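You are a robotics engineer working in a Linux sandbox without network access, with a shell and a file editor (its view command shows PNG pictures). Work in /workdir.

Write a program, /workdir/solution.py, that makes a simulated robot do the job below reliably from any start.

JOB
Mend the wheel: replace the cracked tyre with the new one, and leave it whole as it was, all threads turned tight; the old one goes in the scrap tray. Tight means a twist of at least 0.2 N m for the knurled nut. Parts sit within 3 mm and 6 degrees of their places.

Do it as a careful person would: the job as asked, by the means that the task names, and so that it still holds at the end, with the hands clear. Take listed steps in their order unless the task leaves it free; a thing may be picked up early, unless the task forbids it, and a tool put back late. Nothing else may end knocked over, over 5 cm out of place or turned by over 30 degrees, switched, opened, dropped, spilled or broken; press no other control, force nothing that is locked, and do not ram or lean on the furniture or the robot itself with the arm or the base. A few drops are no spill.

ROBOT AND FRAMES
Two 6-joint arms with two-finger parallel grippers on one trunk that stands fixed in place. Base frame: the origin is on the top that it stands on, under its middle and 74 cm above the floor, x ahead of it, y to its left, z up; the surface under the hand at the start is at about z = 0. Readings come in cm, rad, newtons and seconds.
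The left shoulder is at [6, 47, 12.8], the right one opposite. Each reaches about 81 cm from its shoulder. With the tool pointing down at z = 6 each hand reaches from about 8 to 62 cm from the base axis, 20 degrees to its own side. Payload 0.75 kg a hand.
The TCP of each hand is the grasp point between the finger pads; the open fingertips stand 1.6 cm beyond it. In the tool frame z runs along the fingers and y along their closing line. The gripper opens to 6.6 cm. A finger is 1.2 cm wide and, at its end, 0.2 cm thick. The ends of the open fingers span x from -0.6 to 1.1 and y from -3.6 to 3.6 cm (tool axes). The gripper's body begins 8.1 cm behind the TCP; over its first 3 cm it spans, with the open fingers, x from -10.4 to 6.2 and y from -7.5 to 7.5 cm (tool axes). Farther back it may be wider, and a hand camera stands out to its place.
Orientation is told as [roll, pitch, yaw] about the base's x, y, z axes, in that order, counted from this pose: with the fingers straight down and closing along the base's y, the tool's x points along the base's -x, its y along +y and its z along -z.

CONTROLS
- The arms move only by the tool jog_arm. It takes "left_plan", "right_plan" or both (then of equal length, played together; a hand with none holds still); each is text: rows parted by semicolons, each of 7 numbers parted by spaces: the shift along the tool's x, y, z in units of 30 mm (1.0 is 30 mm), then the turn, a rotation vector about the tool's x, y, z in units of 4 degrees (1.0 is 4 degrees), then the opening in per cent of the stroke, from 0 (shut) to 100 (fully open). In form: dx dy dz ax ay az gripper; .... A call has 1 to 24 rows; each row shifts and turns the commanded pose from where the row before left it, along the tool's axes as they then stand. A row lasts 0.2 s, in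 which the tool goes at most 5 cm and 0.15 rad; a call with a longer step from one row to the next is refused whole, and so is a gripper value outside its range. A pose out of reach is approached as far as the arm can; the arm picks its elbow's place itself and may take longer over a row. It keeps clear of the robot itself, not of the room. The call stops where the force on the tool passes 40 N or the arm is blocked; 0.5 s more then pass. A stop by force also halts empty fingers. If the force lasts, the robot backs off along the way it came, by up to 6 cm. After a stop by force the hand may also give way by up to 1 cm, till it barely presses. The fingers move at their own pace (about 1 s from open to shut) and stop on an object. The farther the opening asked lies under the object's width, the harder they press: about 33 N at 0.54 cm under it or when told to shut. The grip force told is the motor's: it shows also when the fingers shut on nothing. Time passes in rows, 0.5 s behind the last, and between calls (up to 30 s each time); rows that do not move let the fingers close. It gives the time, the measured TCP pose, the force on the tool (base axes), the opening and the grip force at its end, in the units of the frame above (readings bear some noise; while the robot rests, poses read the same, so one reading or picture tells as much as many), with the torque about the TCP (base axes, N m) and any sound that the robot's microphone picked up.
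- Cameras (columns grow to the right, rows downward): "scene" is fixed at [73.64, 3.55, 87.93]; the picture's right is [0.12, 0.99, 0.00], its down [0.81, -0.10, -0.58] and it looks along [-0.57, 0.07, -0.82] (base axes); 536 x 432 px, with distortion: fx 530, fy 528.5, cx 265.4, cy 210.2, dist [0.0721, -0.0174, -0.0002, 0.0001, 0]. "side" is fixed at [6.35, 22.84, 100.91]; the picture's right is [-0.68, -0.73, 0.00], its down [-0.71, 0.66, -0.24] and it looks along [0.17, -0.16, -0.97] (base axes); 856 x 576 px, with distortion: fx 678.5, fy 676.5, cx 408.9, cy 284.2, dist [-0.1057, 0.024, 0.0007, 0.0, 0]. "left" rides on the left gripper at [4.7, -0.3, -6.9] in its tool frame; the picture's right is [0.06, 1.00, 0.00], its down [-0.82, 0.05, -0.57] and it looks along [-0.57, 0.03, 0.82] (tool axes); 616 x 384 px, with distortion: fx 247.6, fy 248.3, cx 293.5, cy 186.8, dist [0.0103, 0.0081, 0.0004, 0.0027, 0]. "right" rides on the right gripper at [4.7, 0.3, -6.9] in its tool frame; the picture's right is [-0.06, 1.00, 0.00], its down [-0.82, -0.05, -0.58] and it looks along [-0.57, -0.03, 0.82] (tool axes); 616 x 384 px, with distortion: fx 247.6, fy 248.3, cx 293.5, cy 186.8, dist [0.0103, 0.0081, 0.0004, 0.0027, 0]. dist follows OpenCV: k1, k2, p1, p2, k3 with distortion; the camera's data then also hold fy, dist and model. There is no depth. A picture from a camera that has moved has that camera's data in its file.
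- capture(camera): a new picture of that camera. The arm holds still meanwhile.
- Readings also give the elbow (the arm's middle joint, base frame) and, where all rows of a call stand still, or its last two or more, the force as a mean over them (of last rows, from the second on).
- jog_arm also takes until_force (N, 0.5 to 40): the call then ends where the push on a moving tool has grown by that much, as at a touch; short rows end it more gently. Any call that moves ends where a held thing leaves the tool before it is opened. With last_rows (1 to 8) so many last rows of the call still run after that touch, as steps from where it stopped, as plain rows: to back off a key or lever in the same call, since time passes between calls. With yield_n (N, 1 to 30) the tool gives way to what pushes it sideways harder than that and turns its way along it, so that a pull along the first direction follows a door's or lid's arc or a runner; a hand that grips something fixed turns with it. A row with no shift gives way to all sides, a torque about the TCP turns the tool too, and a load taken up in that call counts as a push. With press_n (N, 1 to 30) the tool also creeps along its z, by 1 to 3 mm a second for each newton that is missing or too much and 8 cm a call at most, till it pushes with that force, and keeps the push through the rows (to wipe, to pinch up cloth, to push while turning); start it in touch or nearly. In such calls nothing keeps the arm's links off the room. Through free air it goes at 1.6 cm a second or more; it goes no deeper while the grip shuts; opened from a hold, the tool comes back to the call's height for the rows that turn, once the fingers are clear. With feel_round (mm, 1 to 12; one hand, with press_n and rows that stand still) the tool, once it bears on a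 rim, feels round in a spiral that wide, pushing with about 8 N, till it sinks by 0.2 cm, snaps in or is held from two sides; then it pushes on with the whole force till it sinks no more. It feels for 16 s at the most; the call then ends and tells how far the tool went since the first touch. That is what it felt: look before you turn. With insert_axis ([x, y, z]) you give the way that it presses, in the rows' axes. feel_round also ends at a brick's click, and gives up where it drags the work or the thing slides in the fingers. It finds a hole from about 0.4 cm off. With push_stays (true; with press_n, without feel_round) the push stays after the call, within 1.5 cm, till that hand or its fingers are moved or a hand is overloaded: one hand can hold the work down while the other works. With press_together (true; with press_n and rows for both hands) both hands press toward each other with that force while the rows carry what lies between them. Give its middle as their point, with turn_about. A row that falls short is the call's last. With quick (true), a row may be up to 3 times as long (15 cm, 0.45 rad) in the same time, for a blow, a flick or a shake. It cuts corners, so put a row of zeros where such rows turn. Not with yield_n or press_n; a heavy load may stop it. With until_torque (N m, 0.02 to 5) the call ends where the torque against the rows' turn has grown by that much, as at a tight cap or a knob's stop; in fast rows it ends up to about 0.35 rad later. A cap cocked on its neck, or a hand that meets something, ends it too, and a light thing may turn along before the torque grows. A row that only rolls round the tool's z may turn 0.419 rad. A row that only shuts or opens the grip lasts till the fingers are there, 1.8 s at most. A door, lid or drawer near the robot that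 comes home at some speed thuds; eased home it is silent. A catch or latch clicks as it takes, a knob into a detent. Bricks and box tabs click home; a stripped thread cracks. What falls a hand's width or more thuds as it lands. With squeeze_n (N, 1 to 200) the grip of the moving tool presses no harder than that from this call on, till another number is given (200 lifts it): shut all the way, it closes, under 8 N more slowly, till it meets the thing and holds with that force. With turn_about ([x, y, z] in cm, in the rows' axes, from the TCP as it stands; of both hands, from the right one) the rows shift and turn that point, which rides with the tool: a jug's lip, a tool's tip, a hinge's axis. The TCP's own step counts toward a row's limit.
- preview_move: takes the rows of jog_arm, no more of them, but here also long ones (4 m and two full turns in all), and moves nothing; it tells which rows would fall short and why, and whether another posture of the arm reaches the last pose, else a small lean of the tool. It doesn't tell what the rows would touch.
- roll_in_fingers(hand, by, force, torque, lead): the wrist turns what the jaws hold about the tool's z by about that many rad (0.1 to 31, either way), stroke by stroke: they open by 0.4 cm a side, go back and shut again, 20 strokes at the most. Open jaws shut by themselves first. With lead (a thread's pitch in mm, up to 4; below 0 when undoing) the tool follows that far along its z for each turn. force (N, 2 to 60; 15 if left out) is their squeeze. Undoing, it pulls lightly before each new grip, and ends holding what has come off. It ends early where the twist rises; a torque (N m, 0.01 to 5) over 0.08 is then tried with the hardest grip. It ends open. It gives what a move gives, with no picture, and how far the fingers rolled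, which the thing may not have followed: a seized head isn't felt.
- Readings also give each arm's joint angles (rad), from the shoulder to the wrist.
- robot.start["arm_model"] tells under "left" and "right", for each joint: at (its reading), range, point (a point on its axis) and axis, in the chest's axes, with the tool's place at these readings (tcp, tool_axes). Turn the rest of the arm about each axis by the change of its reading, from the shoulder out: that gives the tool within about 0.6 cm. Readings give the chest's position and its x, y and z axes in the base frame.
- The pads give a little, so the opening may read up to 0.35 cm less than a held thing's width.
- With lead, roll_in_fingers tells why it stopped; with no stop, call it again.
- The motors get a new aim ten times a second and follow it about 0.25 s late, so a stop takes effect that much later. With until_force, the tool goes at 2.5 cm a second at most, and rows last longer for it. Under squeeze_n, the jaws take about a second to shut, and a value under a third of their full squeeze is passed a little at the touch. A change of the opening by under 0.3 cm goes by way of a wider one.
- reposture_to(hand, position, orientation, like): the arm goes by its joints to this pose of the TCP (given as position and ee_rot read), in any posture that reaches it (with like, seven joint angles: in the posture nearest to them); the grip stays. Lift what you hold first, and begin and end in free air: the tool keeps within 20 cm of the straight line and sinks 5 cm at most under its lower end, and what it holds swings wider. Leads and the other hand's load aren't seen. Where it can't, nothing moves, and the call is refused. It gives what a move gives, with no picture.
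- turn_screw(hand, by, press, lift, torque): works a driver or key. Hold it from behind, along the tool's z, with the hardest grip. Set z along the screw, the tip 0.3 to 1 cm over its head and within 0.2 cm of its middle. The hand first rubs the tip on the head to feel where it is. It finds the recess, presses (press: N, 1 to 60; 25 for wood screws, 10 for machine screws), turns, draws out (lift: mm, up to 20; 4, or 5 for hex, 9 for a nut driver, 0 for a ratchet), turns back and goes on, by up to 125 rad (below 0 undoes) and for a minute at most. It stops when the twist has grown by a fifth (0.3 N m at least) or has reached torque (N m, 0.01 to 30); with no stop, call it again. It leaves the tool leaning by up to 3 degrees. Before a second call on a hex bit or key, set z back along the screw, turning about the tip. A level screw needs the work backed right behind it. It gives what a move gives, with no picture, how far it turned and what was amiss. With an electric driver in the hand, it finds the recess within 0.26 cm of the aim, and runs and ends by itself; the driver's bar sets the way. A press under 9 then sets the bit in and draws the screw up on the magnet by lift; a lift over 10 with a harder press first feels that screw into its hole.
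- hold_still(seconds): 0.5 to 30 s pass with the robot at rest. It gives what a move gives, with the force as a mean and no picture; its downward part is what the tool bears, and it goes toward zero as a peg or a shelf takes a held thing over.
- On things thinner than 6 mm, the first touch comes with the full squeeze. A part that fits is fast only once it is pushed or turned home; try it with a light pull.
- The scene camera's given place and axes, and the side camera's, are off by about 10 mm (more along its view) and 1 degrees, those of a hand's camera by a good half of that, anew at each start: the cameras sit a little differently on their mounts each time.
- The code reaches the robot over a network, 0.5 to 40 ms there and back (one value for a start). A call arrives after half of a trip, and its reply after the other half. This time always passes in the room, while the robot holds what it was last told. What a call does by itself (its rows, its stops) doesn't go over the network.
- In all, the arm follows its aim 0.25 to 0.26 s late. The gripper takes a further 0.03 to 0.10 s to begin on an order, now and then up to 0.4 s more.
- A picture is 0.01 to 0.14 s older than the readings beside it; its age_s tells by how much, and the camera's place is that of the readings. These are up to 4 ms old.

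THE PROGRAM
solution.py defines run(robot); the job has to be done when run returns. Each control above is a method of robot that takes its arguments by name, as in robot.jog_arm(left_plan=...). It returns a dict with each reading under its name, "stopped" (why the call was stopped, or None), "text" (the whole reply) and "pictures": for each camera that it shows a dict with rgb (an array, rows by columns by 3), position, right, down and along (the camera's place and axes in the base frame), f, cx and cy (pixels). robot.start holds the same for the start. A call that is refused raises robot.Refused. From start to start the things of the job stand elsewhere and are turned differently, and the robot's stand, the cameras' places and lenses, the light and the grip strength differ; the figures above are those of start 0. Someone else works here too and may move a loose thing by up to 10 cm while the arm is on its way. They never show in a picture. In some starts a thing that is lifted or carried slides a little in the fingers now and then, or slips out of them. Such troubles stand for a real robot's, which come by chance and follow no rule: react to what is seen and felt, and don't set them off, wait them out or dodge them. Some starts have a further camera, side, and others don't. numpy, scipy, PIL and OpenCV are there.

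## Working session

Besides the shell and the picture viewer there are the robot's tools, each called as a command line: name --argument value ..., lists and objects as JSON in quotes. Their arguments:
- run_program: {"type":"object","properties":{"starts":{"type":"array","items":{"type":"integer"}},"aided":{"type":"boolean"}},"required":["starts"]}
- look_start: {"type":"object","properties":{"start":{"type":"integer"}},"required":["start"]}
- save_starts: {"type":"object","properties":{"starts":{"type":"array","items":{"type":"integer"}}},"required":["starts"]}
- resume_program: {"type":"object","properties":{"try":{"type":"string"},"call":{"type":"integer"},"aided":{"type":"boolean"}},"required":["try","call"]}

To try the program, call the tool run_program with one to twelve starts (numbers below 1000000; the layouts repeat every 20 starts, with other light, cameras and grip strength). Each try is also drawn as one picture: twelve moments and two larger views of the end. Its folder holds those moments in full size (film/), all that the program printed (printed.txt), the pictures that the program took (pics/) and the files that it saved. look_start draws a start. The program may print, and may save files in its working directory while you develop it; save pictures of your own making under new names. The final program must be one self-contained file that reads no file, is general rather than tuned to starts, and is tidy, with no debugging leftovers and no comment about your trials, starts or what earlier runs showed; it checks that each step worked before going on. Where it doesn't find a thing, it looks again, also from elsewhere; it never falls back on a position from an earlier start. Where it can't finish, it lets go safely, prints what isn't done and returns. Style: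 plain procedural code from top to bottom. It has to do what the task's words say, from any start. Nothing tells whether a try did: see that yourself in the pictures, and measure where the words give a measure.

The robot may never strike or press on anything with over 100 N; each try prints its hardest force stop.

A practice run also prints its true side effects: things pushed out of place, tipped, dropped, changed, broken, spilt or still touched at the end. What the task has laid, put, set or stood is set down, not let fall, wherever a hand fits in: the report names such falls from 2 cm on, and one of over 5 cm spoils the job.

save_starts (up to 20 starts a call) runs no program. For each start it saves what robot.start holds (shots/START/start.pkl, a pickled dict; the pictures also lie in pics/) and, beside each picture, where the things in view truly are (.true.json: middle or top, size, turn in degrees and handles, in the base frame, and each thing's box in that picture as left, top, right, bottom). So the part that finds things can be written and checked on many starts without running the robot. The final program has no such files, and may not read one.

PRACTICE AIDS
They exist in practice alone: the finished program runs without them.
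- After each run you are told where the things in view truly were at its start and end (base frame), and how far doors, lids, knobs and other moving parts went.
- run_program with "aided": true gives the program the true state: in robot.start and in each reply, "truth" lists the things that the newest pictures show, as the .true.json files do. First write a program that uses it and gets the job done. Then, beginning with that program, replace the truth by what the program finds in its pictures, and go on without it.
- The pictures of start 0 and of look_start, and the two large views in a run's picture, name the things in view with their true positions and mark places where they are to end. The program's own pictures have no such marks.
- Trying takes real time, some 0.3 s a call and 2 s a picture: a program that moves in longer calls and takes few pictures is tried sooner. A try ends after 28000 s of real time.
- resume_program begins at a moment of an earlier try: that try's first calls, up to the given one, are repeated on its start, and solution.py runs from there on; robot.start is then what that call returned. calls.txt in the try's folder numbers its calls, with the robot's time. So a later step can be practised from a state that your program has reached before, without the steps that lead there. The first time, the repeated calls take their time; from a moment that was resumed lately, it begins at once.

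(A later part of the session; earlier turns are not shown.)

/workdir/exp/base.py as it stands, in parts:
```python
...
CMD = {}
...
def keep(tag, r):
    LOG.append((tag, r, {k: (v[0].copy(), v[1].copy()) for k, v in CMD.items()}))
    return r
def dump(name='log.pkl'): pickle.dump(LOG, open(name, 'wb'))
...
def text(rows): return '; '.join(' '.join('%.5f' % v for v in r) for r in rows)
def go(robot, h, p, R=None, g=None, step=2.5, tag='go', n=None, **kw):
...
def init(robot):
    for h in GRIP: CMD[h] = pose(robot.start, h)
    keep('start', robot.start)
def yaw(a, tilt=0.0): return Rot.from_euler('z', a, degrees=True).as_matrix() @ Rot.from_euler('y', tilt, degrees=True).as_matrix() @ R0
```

run_program --starts '[0]'

```text
start 0: the program ran to its end; ended at 52 s after 70 calls; force stops 0; side effects: none; picture: runs/003_start0/film.png
truly, at the start (base frame, cm): new tyre middle [27.8, -15.2, 1.5], turned -81.0 degrees; clamp plate middle [31.5, 5.5, 9.9], turned -90.0 degrees; knurled nut middle [35.5, 5.5, 10.7], turned -90.0 degrees; knurled nut middle [29.5, 9.0, 10.7], turned -90.0 degrees; knurled nut middle [29.5, 2.0, 10.7], turned -90.0 degrees; cracked tyre middle [31.5, 5.5, 7.3], turned -90.0 degrees; scrap top [34.0, 33.5, 0.4], turned -90.0 degrees; scrap tray middle [34.0, 33.5, 1.5], turned -90.0 degrees; leaflet middle [56.7, 11.2, 13.3], turned -90.0 degrees
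truly, at the end (base frame, cm): new tyre middle [27.8, -15.2, 1.5], turned -81.0 degrees; clamp plate middle [31.5, 5.5, 9.9], turned -90.0 degrees; knurled nut middle [35.5, 5.5, 10.7], turned -90.0 degrees; knurled nut middle [29.5, 9.0, 10.7], turned -90.0 degrees; knurled nut middle [29.5, 2.0, 10.7], turned -90.0 degrees; cracked tyre middle [31.5, 5.5, 7.3], turned -90.0 degrees; scrap top [34.0, 33.5, 0.4], turned -90.0 degrees; leaflet middle [56.7, 11.2, 13.3], turned -90.0 degrees; scrap tray middle [34.0, 33.5, 1.5], turned -90.0 degrees
-0.13, -0.07, -0.03] gap 6.6 0.0 
go t=38.8 cmd [31.3  5.3 18.2] err [ 0.17  0.03 -0.21] rot [-7.652 -4.738 -0.081] F [-3.1, 6.0, -2.0] T [-0.08, -0.02, -0.03] gap 6.6 0.0 
go t=39.5 cmd [31.3  5.3 18.3] err [ 0.19  0.01 -0.19] rot [-7.652 -4.738 -0.081] F [-3.6, 5.5, -2.7] T [-0.11, -0.03, -0.01] gap 6.6 0.1 
go t=40.2 cmd [31.3  5.3 18.4] err [ 0.16  0.05 -0.29] rot [-7.453 -4.624 -0.081] F [-2.2, 5.4, -2.3] T [-0.12, -0.02, 0.0] gap 6.6 0.0 
go t=40.9 cmd [31.3  5.3 18.5] err [ 0.14  0.09 -0.37] rot [-7.403 -4.595 -0.081] F [-2.4, 3.6, -1.8] T [-0.07, -0.05, -0.03] gap 6.6 0.0 
go t=41.6 cmd [31.3  5.3 18.6] err [ 0.14  0.11 -0.35] rot [-7.403 -4.595 -0.081] F [-2.3, 5.1, -2.4] T [-0.11, -0.04, -0.01] gap 6.6 0.0 
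go t=42.4 cmd [31.3  5.3 18.5] err [ 0.15  0.09 -0.22] rot [-7.503 -4.653 -0.081] F [-3.1, 5.1, -2.2] T [-0.09, 0.01, -0.01] gap 6.6 0.1 
go t=43.1 cmd [31.3  5.3 18.4] err [ 0.16  0.08 -0.11] rot [-7.503 -4.653 -0.081] F [-0.1, 0.4, 0.9] T [0.09, 0.07, 0.02] gap 6.6 0.1 
go t=43.8 cmd [31.3  5.3 18.3] err [ 0.16  0.07 -0.  ] rot [-7.503 -4.653 -0.081] F [-2.2, 3.8, -0.8] T [0.09, 0.12, -0.02] gap 6.6 0.2 
go t=44.5 cmd [31.3  5.3 18.2] err [ 0.18 -0.01  0.09] rot [-7.652 -4.738 -0.081] F [-1.1, 2.5, -1.1] T [0.05, 0.13, -0.01] gap 6.6 0.2 
go t=45.2 cmd [31.3  5.3 18.1] err [ 0.21 -0.06  0.18] rot [-7.85  -4.853 -0.08 ] F [-0.5, -1.6, 1.2] T [0.11, 0.12, -0.03] gap 6.6 0.0 
go t=45.9 cmd [31.3  5.3 18. ] err [ 0.23 -0.11  0.28] rot [-7.971 -4.988 -0.075] F [0.4, -0.2, 1.8] T [0.11, 0.11, -0.01] gap 6.6 0.2 
go t=46.6 cmd [31.3  5.3 17.9] err [ 0.29 -0.16  0.39] rot [-8.07  -5.045 -0.075] F [1.4, -0.3, 1.6] T [0.07, 0.11, -0.03] gap 6.6 0.0 
go t=47.3 cmd [31.3  5.3 17.8] err [ 0.3  -0.21  0.4 ] rot [-8.148 -5.024 -0.079] F [0.5, -1.0, 2.9] T [0.05, 0.09, 0.03] gap 6.6 0.1 
go t=48.2 cmd [31.3  5.3 17.8] err [ 0.27 -0.17  0.2 ] rot [-8.098 -4.996 -0.079] F [0.5, -1.3, 2.4] T [0.09, 0.11, 0.0] gap 5.3 0.1 
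go t=49.2 cmd [31.3  5.3 17.8] err [ 0.27 -0.17  0.18] rot [-8.098 -4.996 -0.079] F [1.2, 0.2, 1.4] T [0.0, 0.06, 0.02] gap 3.99 0.1 
go t=50.1 cmd [31.3  5.3 17.8] err [ 0.27 -0.16  0.17] rot [-8.098 -4.996 -0.079] F [0.4, 1.1, 0.7] T [-0.1, -0.05, 0.01] gap 2.61 0.1 
go t=51.0 cmd [31.3  5.3 17.8] err [ 0.26 -0.16  0.15] rot [-7.999 -4.939 -0.08 ] F [-0.8, 2.3, -0.3] T [-0.12, -0.06, 0.04] gap 1.29 0.0 
go t=51.9 cmd [31.3  5.3 17.8] err [ 0.27 -0.18  0.16] rot [-7.999 -4.939 -0.08 ] F [-1.2, 1.3, 0.6] T [-0.11, -0.03, -0.01] gap 0.0 25.7
```

```bash
cd /workdir; head -62 runs/003_start0/printed.txt | cut -c1-170; cat > mont.py <<'EOF'
import sys, glob
from PIL import Image, ImageDraw
def mont(files, out, cols=3, scale=1.0, crop=None):
    ims=[Image.open(f).convert('RGB') for f in files]
    if crop: ims=[i.crop(crop) for i in ims]
    w=int(max(i.width for i in ims)*scale); h=int(max(i.height for i in ims)*scale)
    W=Image.new('RGB',(w*cols,h*((len(ims)+cols-1)//cols)))
    for k,(i,f) in enumerate(zip(ims,files)):
        i=i.resize((int(i.width*scale),int(i.height*scale)),Image.LANCZOS)
        ImageDraw.Draw(i).text((3,3),f.split('/')[-1],fill=(255,255,0))
        W.paste(i,((k%cols)*w,(k//cols)*h))
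    W.save(out)
if __name__=='__main__':
    import argparse
    a=argparse.ArgumentParser(); a.add_argument('files',nargs='+'); a.add_argument('-o',default='v/m.png'); a.add_argument('-c',type=int,default=3); a.add_argument('-s',type=float,default=1); a.add_argument('--crop')
    a=a.parse_args(); mont(a.files,a.o,a.c,a.s,tuple(map(int,a.crop.split(','))) if a.crop else None)
EOF
python3 mont.py $(ls runs/003_start0/pics/*left.png | tail -13 | head -12) -s 0.8
```

```text
go t=2.1 cmd [ 25. -25.  26.] err [ 0.02  0.07 -0.09] rot [-0.     0.115  0.229] F [2.4, 3.3, 1.2] T [-0.1, 0.01, 0.02] gap 6.59 0.0 
go t=4.0 cmd [31.5  8.5 24. ] err [-0.4   0.3   0.16] rot [ 0.287  0.114 -0.229] F [-4.0, 5.5, -2.5] T [0.09, 0.1, 0.0] gap 6.6 0.0 
[0.99, 0.367, 0.0, 1.021, 0.0, 1.759, 0.984]
go t=4.9 cmd [31.5  5.5 20. ] err [-0.21  0.12  0.05] rot [-0.23  -0.171 -0.23 ] F [-1.3, 2.4, 0.5] T [0.09, 0.07, -0.01] gap 6.6 0.0 
[1.021, 0.457, 0.0, 1.016, 0.0, 1.665, 1.018]
go t=5.8 cmd [31.5  5.5 16. ] err [-0.05 -0.1   0.19] rot [-0.344 -0.286 -0.23 ] F [1.7, -1.3, 2.4] T [0.03, 0.08, 0.0] gap 6.6 0.0 
[1.023, 0.459, 0.0, 1.141, 0.0, 1.534, 1.018]
go t=8.1 cmd [31.5  5.5 16. ] err [-0.07  0.01 -0.06] rot [ 0.157 -0.042  0.126] F [0.4, -1.7, 1.5] T [0.1, 0.11, 0.02] gap 6.6 0.1 
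[1.023, 0.463, 0.0, 1.143, -0.002, 1.538, -0.023]
go t=10.4 cmd [31.5  5.5 16. ] err [-0.02  0.06 -0.05] rot [ 0.178 -0.036  0.309] F [-1.8, 2.8, 0.6] T [0.08, 0.05, 0.03] gap 6.6 0.1 
[1.021, 0.464, 0.0, 1.141, -0.003, 1.541, -1.068]
go t=12.8 cmd [31.5  5.5 20. ] err [-0.02  0.07 -0.07] rot [ 0.334 -0.007 -0.619] F [-5.1, 7.1, -3.3] T [-0.02, -0.12, -0.01] gap 6.6 0.1 
[1.021, 0.471, 0.0, 0.998, -0.003, 1.679, -0.038]
go t=13.9 cmd [31.5  5.5 20. ] err [ 0.11  0.08 -0.11] rot [-7.996 -4.752  0.086] F [-5.5, 7.8, -3.7] T [-0.07, -0.04, 0.02] gap 6.6 0.0 
[1.021, 0.806, 0.0, 0.431, -0.01, 2.18, -0.03]
go t=16.0 cmd [31.5  5.5 20. ] err [-0.01 -0.09 -0.76] rot [-6.873 -4.332 -0.309] F [2.9, -4.7, 1.3] T [0.04, -0.03, 0.02] gap 6.6 0.1 
[1.016, 0.086, 0.0, 1.693, 0.021, 0.785, -0.049]
taken dict_keys(['stopped', 'text', 'taken', 'pictures'])
go t=17.3 cmd [31.5  5.5 18. ] err [ 0.17  0.03 -0.25] rot [-7.775 -4.754  0.03 ] F [-2.8, 5.8, -1.5] T [-0.06, 0.0, -0.03] gap 6.6 0.1 
go t=18.1 cmd [31.6  5.5 18. ] err [ 0.07  0.   -0.21] rot [-7.779 -4.746 -0.085] F [-3.6, 5.7, -2.5] T [-0.1, 0.0, -0.03] gap 6.6 0.1 
go t=18.8 cmd [31.7  5.5 18. ] err [-0.03 -0.05 -0.12] rot [-7.779 -4.746 -0.085] F [-3.9, 5.6, -1.8] T [-0.15, -0.03, 0.0] gap 6.6 0.1 
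go t=19.5 cmd [31.8  5.5 18. ] err [-0.06 -0.13 -0.13] rot [-7.779 -4.746 -0.085] F [-2.8, 5.5, -1.6] T [-0.17, -0.03, 0.0] gap 6.6 0.1 
go t=20.2 cmd [31.9  5.5 18. ] err [-0.11 -0.13 -0.13] rot [-7.696 -4.775  0.034] F [-3.5, 4.5, -3.6] T [-0.13, -0.06, 0.02] gap 6.6 0.0 
go t=20.9 cmd [32.   5.5 18. ] err [-0.04 -0.12 -0.13] rot [-7.696 -4.775  0.034] F [-4.0, 6.0, -2.5] T [-0.09, -0.03, 0.04] gap 6.6 0.0 
go t=21.6 cmd [32.1  5.5 18. ] err [-0.   -0.12 -0.15] rot [-7.751 -4.796 -0.08 ] F [-3.1, 5.9, -2.3] T [-0.09, -0.02, -0.01] gap 6.6 0.0 
go t=22.3 cmd [32.   5.5 18. ] err [ 0.13 -0.09 -0.11] rot [-7.647 -4.746  0.034] F [-3.2, 6.3, -2.1] T [-0.1, -0.06, -0.02] gap 6.6 0.0 
go t=23.0 cmd [31.9  5.5 18. ] err [ 0.23 -0.1  -0.11] rot [-7.647 -4.746  0.034] F [-1.6, 2.2, 0.2] T [0.03, 0.02, 0.0] gap 6.6 0.0 
go t=23.7 cmd [31.8  5.5 18. ] err [ 0.33 -0.1  -0.11] rot [-7.652 -4.738 -0.081] F [0.5, 0.7, 1.4] T [0.08, 0.05, -0.02] gap 6.6 0.1 
go t=24.4 cmd [31.7  5.5 18. ] err [ 0.35 -0.16 -0.12] rot [-7.652 -4.738 -0.081] F [1.6, -2.2, 1.3] T [0.06, 0.07, 0.0] gap 6.6 0.1 
go t=25.2 cmd [31.6  5.5 18. ] err [ 0.32 -0.19 -0.26] rot [-7.552 -4.681 -0.081] F [1.8, -4.0, 2.2] T [0.09, 0.08, -0.01] gap 6.6 0.0 
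go t=25.9 cmd [31.5  5.5 18. ] err [ 0.35 -0.22 -0.27] rot [-7.548 -4.689  0.033] F [2.1, -2.6, 0.7] T [-0.01, 0.07, -0.01] gap 6.6 0.0 
go t=26.6 cmd [31.4  5.5 18. ] err [ 0.33 -0.28 -0.28] rot [-7.56  -4.554 -0.09 ] F [2.4, -4.3, 1.5] T [0.07, 0.05, 0.01] gap 6.6 0.1 
go t=27.3 cmd [31.3  5.5 18. ] err [ 0.31 -0.33 -0.3 ] rot [-7.56  -4.554 -0.09 ] F [3.7, -4.2, 0.9] T [0.0, 0.05, -0.03] gap 6.6 0.0 
go t=28.1 cmd [31.3  5.6 18. ] err [ 0.26 -0.33 -0.56] rot [-7.333 -4.489 -0.086] F [2.6, -4.6, 1.4] T [0.04, 0.04, -0.01] gap 6.6 0.0 
go t=28.8 cmd [31.3  5.7 18. ] err [ 0.25 -0.42 -0.58] rot [-7.233 -4.431 -0.086] F [3.2, -5.2, 2.4] T [0.01, 0.06, 0.01] gap 6.6 0.0 
go t=29.5 cmd [31.3  5.8 18. ] err [ 0.18 -0.42 -0.86] rot [-7.113 -4.296 -0.091] F [4.5, -7.1, 2.0] T [0.09, 0.09, 0.03] gap 6.6 0.0 
go t=30.2 cmd [31.3  5.9 18. ] err [ 0.11 -0.4  -1.1 ] rot [-6.886 -4.231 -0.087] F [5.4, -7.2, 1.1] T [0.08, 0.07, 0.02] gap 6.6 0.1 
go t=31.0 cmd [31.3  6.  18. ] err [ 0.09 -0.45 -1.11] rot [-6.886 -4.231 -0.087] F [5.0, -5.9, 0.6] T [0.09, 0.07, -0.01] gap 6.6 0.1 
go t=31.7 cmd [31.3  6.1 18. ] err [ 0.03 -0.43 -1.05] rot [-6.886 -4.231 -0.087] F [3.6, -7.2, 1.8] T [0.05, 0.05, 0.02] gap 6.6 0.2 
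go t=32.4 cmd [31.3  6.  18. ] err [ 0.02 -0.3  -1.05] rot [-6.886 -4.231 -0.087] F [0.8, -0.7, -1.4] T [-0.1, 0.0, 0.03] gap 6.6 0.2 
go t=33.1 cmd [31.3  5.9 18. ] err [ 0.02 -0.19 -1.03] rot [-6.836 -4.203 -0.087] F [0.6, 1.5, -2.0] T [-0.09, -0.04, 0.04] gap 6.6 0.1 
go t=33.8 cmd [31.3  5.8 18. ] err [ 0.03 -0.1  -1.  ] rot [-6.886 -4.231 -0.087] F [-0.9, 1.7, -2.4] T [-0.06, 0.0, 0.0] gap 6.6 0.0 
go t=34.5 cmd [31.3  5.7 18. ] err [ 0.05 -0.05 -0.89] rot [-6.985 -4.288 -0.087] F [-2.0, 3.4, -3.2] T [-0.16, -0.02, 0.0] gap 6.6 0.0 
go t=35.2 cmd [31.3  5.6 18. ] err [ 0.05  0.04 -0.87] rot [-7.084 -4.346 -0.086] F [-1.7, 2.8, -2.7] T [-0.12, 0.0, 0.02] gap 6.6 0.0 
go t=35.9 cmd [31.3  5.5 18. ] err [ 0.1   0.04 -0.58] rot [-7.304 -4.538 -0.082] F [-2.4, 3.7, -2.8] T [-0.14, -0.01, -0.01] gap 6.6 0.0 
go t=36.7 cmd [31.3  5.4 18. ] err [ 0.09  0.14 -0.57] rot [-7.304 -4.538 -0.082] F [-2.3, 4.5, -3.0] T [-0.17, -0.03, 0.01] gap 6.6 0.1 
go t=37.4 cmd [31.3  5.3 18. ] err [ 0.17  0.04 -0.22] rot [-7.647 -4.746  0.034] F [-2.7, 6.3, -2.3] T [-0.12, -0.01, -0.03] gap 6.6 0.0 
go t=38.1 cmd [31.3  5.3 18.1] err [ 0.17  0.03 -0.16] rot [-7.652 -4.738 -0.081] F [-3.1, 5.5, -2.8] T [-0.13, -0.07, -0.03] gap 6.6 0.0 
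go t=38.8 cmd [31.3  5.3 18.2] err [ 0.17  0.03 -0.21] rot [-7.652 -4.738 -0.081] F [-3.1, 6.0, -2.0] T [-0.08, -0.02, -0.03] gap 6.6 0.0 
go t=39.5 cmd [31.3  5.3 18.3] err [ 0.19  0.01 -0.19] rot [-7.652 -4.738 -0.081] F [-3.6, 5.5, -2.7] T [-0.11, -0.03, -0.01] gap 6.6 0.1 
go t=40.2 cmd [31.3  5.3 18.4] err [ 0.16  0.05 -0.29] rot [-7.453 -4.624 -0.081] F [-2.2, 5.4, -2.3] T [-0.12, -0.02, 0.0] gap 6.6 0.0 
go t=40.9 cmd [31.3  5.3 18.5] err [ 0.14  0.09 -0.37] rot [-7.403 -4.595 -0.081] F [-2.4, 3.6, -1.8] T [-0.07, -0.05, -0.03] gap 6.6 0.0 
go t=41.6 cmd [31.3  5.3 18.6] err [ 0.14  0.11 -0.35] rot [-7.403 -4.595 -0.081] F [-2.3, 5.1, -2.4] T [-0.11, -0.04, -0.01] gap 6.6 0.0 
go t=42.4 cmd [31.3  5.3 18.5] err [ 0.15  0.09 -0.22] rot [-7.503 -4.653 -0.081] F [-3.1, 5.1, -2.2] T [-0.09, 0.01, -0.01] gap 6.6 0.1 
go t=43.1 cmd [31.3  5.3 18.4] err [ 0.16  0.08 -0.11] rot [-7.503 -4.653 -0.081] F [-0.1, 0.4, 0.9] T [0.09, 0.07, 0.02] gap 6.6 0.1 
go t=43.8 cmd [31.3  5.3 18.3] err [ 0.16  0.07 -0.  ] rot [-7.503 -4.653 -0.081] F [-2.2, 3.8, -0.8] T [0.09, 0.12, -0.02] gap 6.6 0.2 
go t=44.5 cmd [31.3  5.3 18.2] err [ 0.18 -0.01  0.09] rot [-7.652 -4.738 -0.081] F [-1.1, 2.5, -1.1] T [0.05, 0.13, -0.01] gap 6.6 0.2 
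go t=45.2 cmd [31.3  5.3 18.1] err [ 0.21 -0.06  0.18] rot [-7.85  -4.853 -0.08 ] F [-0.5, -1.6, 1.2] T [0.11, 0.12, -0.03] gap 6.6 0.0 
go t=45.9 cmd [31.3  5.3 18. ] err [ 0.23 -0.11  0.28] rot [-7.971 -4.988 -0.075] F [0.4, -0.2, 1.8] T [0.11, 0.11, -0.01] gap 6.6 0.2 
go t=46.6 cmd [31.3  5.3 17.9] err [ 0.29 -0.16  0.39] rot [-8.07  -5.045 -0.075] F [1.4, -0.3, 1.6] T [0.07, 0.11, -0.03] gap 6.6 0.0 
go t=47.3 cmd [31.3  5.3 17.8] err [ 0.3  -0.21  0.4 ] rot [-8.148 -5.024 -0.079] F [0.5, -1.0, 2.9] T [0.05, 0.09, 0.03] gap 6.6 0.1 
go t=48.2 cmd [31.3  5.3 17.8] err [ 0.27 -0.17  0.2 ] rot [-8.098 -4.996 -0.079] F [0.5, -1.3, 2.4] T [0.09, 0.11, 0.0] gap 5.3 0.1 
```

View /workdir/v/m.png

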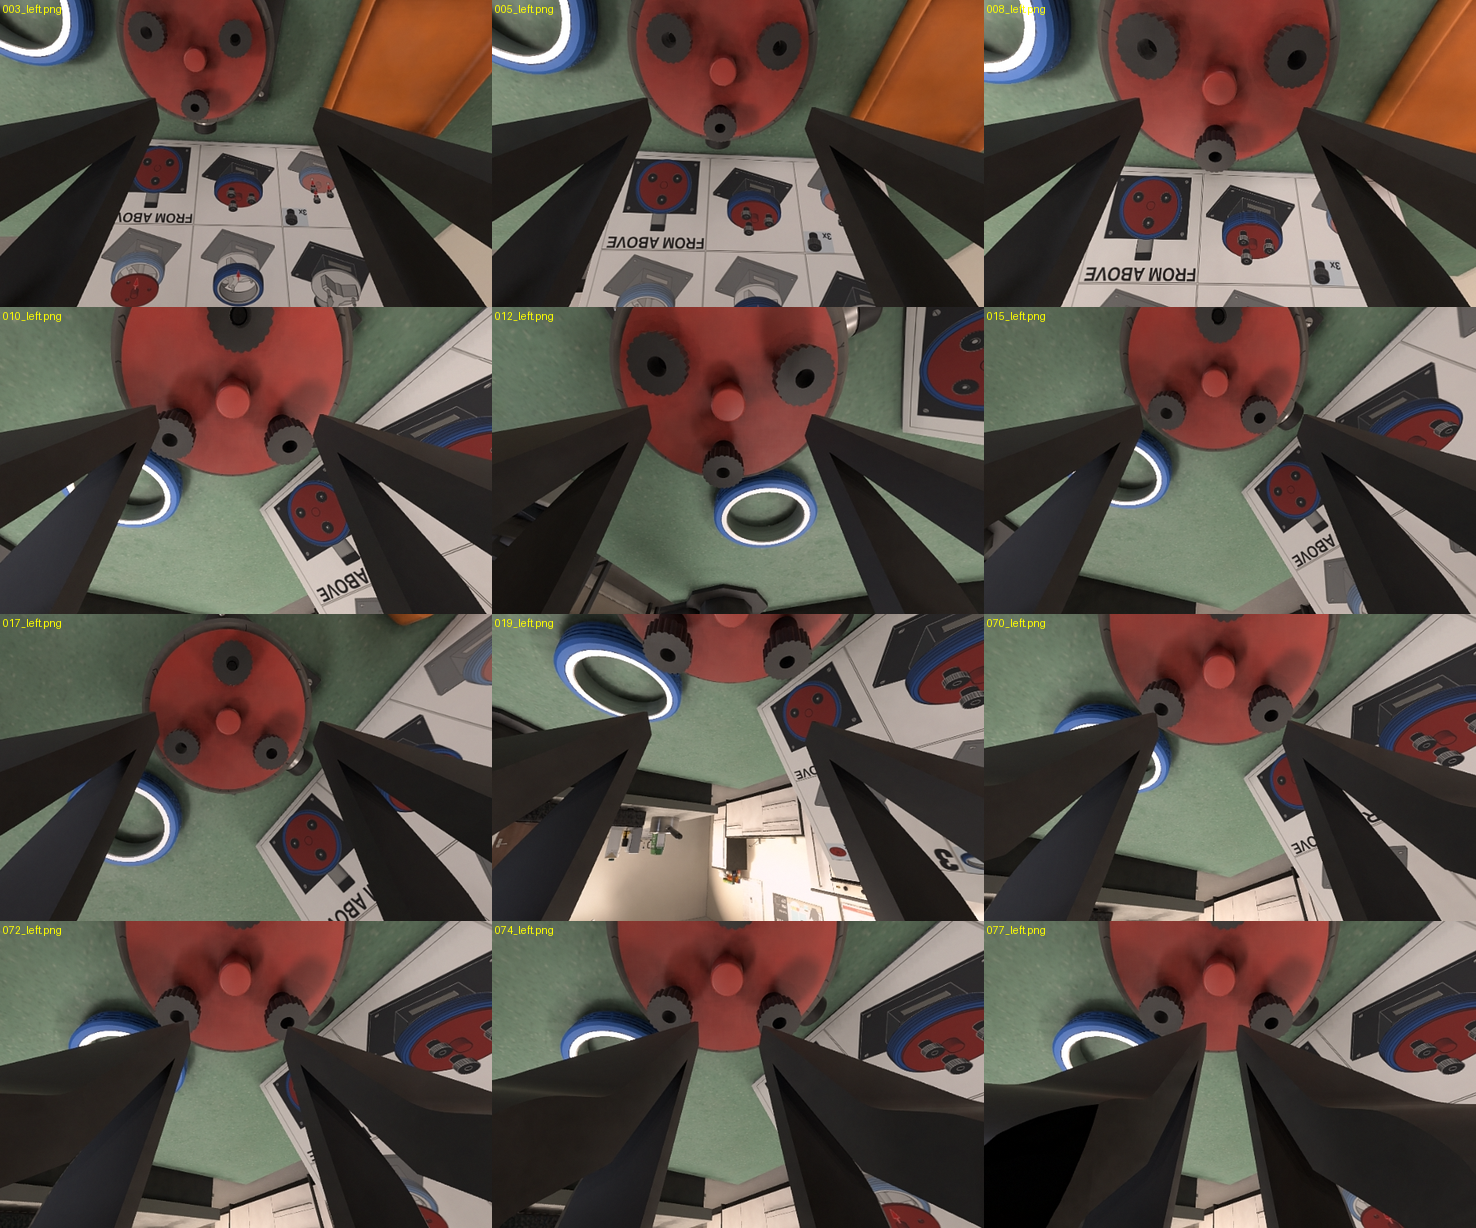

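```bash
cd /workdir; ls runs/003_start0/pics/*left.png | tail -2; python3 -c "
from PIL import Image
import numpy as np
def g(f,box,s):
    im=Image.open(f).crop(box); a=(np.array(im)/255.)**0.6*255
    return Image.fromarray(a.astype('uint8')).resize((im.width*s,im.height*s),Image.BICUBIC)
import glob
W=Image.new('RGB',(1600,1200))
W.paste(g('runs/003_start0/pics/010_left.png',(130,0,450,220),4).crop((0,0,1280,880)),(0,0))
W.paste(g(sorted(glob.glob('runs/003_start0/pics/*left.png'))[-1],(130,100,450,180),4),(0,880))
W.save('v/a.png')
"
```

```text
runs/003_start0/pics/077_left.png
runs/003_start0/pics/079_left.png
```

View /workdir/v/a.png

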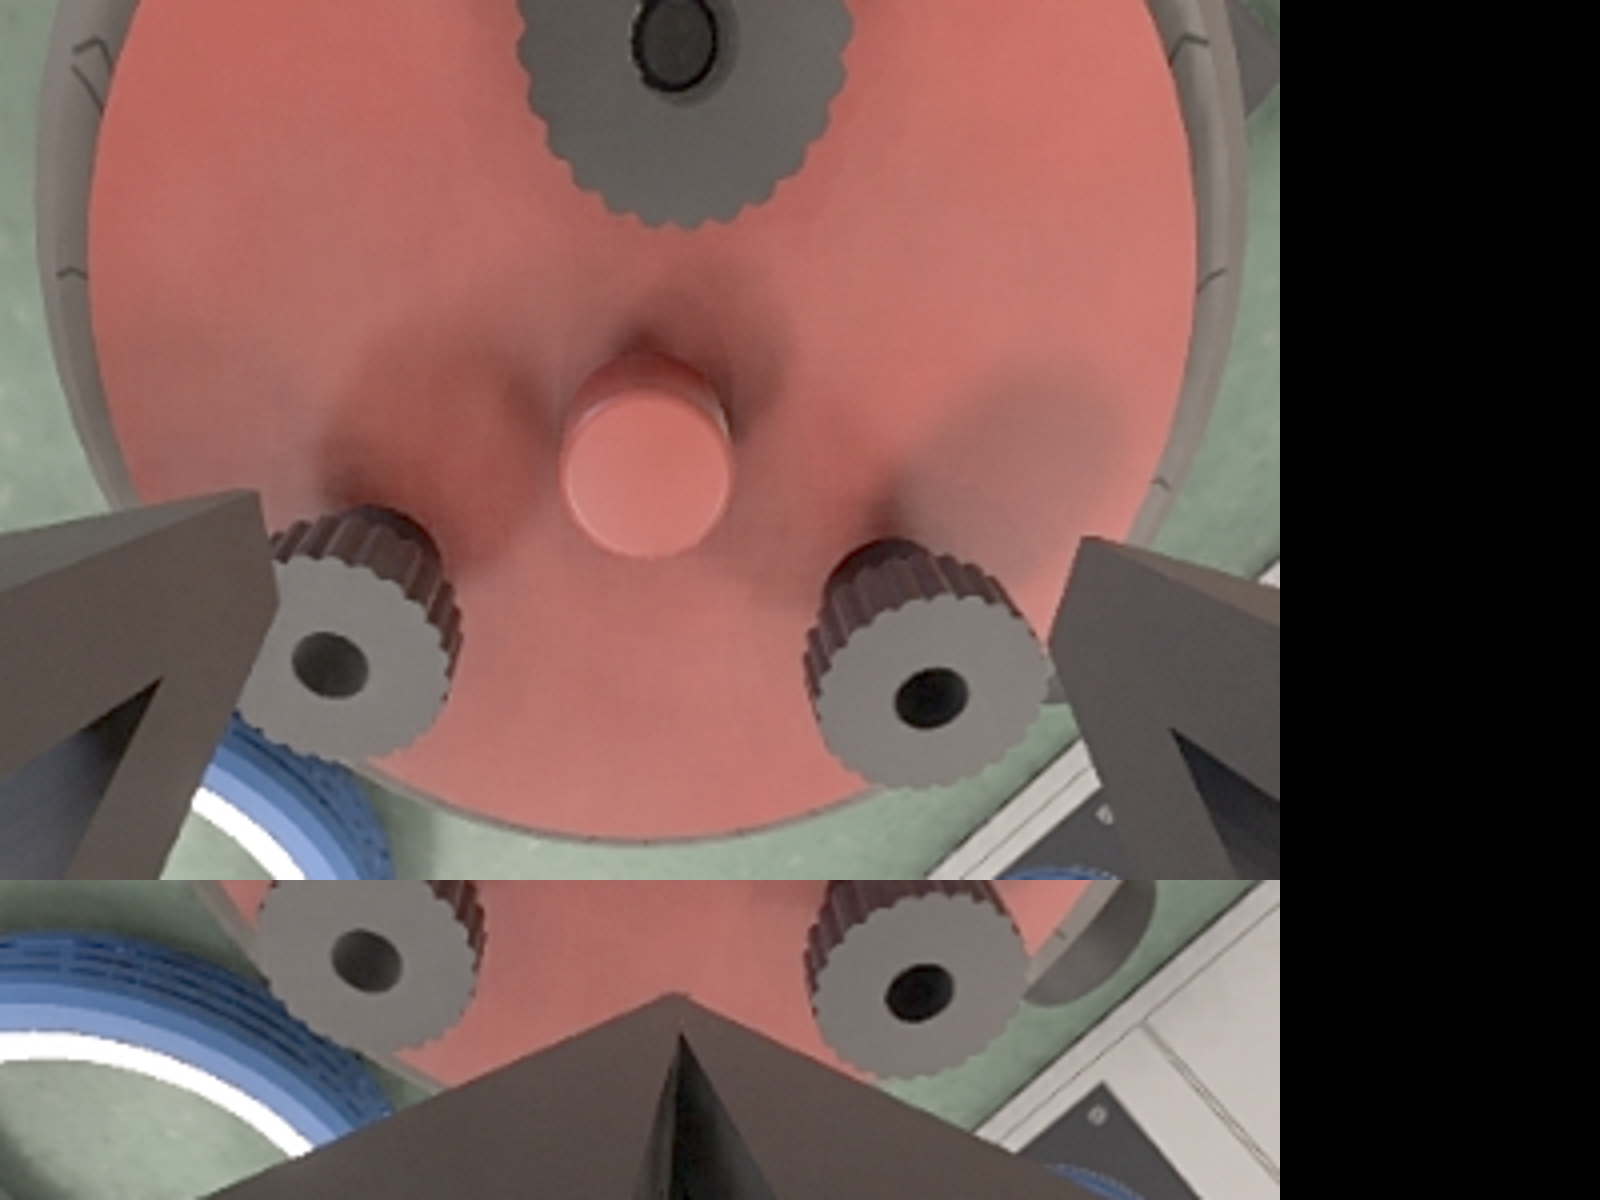

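```bash
cd /workdir; cat >> exp/base.py <<'EOF'
def truth(r, name):
    return [t for t in r['truth'] if t['name'] == name]
def snap(robot, h, r, tag='cap'):
    c = robot.capture(camera=h)
    d = dict(r); d['pictures'] = c['pictures']; d['truth'] = c.get('truth')
    return keep(tag, d)
EOF
cat > exp/e2.py <<'EOF'
def run(robot):
    init(robot)
    W = np.array(truth(robot.start, 'clamp plate')[0]['centre']) * [1, 1, 0]
    for h, s in (('left', 1), ('right', -1)):
        r = go(robot, h, [22, 30 * s, 26], yaw(-60 * s))
    for h, s in (('left', 1), ('right', -1)):
        r = go(robot, h, [W[0] - 12, W[1] + 16 * s, 20], yaw(-90 * s, 15))
        r = go(robot, h, [W[0] - 12, W[1] + 16 * s, 10], yaw(-90 * s, 15))
        r = go(robot, h, [W[0] - 10, W[1] + 22 * s, 10], yaw(90 * s, 0)) if 0 else r
        for g in (100, 70, 40, 15, 0):
            r = go(robot, h, CMD[h][0], g=g, n=5)
            snap(robot, h, r, 'fing_' + h)
        r = go(robot, h, CMD[h][0] + [0, 0, 12], yaw(-60 * s), g=100)
        if W[1] * s > -1 or W[0] < 25:
            for a in (0, -60, -120, -180, -120, -60, 0):
                r = go(robot, h, W + [0, 0, 17], yaw(a * s + 30 * s))
                snap(robot, h, r, 'roll_' + h)
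            for d, a in (([4, 0, 16], 0), ([-2, 3.5, 16], -60), ([-2, -3.5, 16], -60), ([0, 5 * s, 22], -60), ([-6, 0, 20], 0)):
                r = go(robot, h, W + d, yaw(a * s))
                snap(robot, h, r, 'view_' + h)
        r = go(robot, h, [22, 30 * s, 26], yaw(-60 * s))
    dump()
EOF
cat exp/base.py exp/e2.py > solution.py
```

```text
(no output)
```

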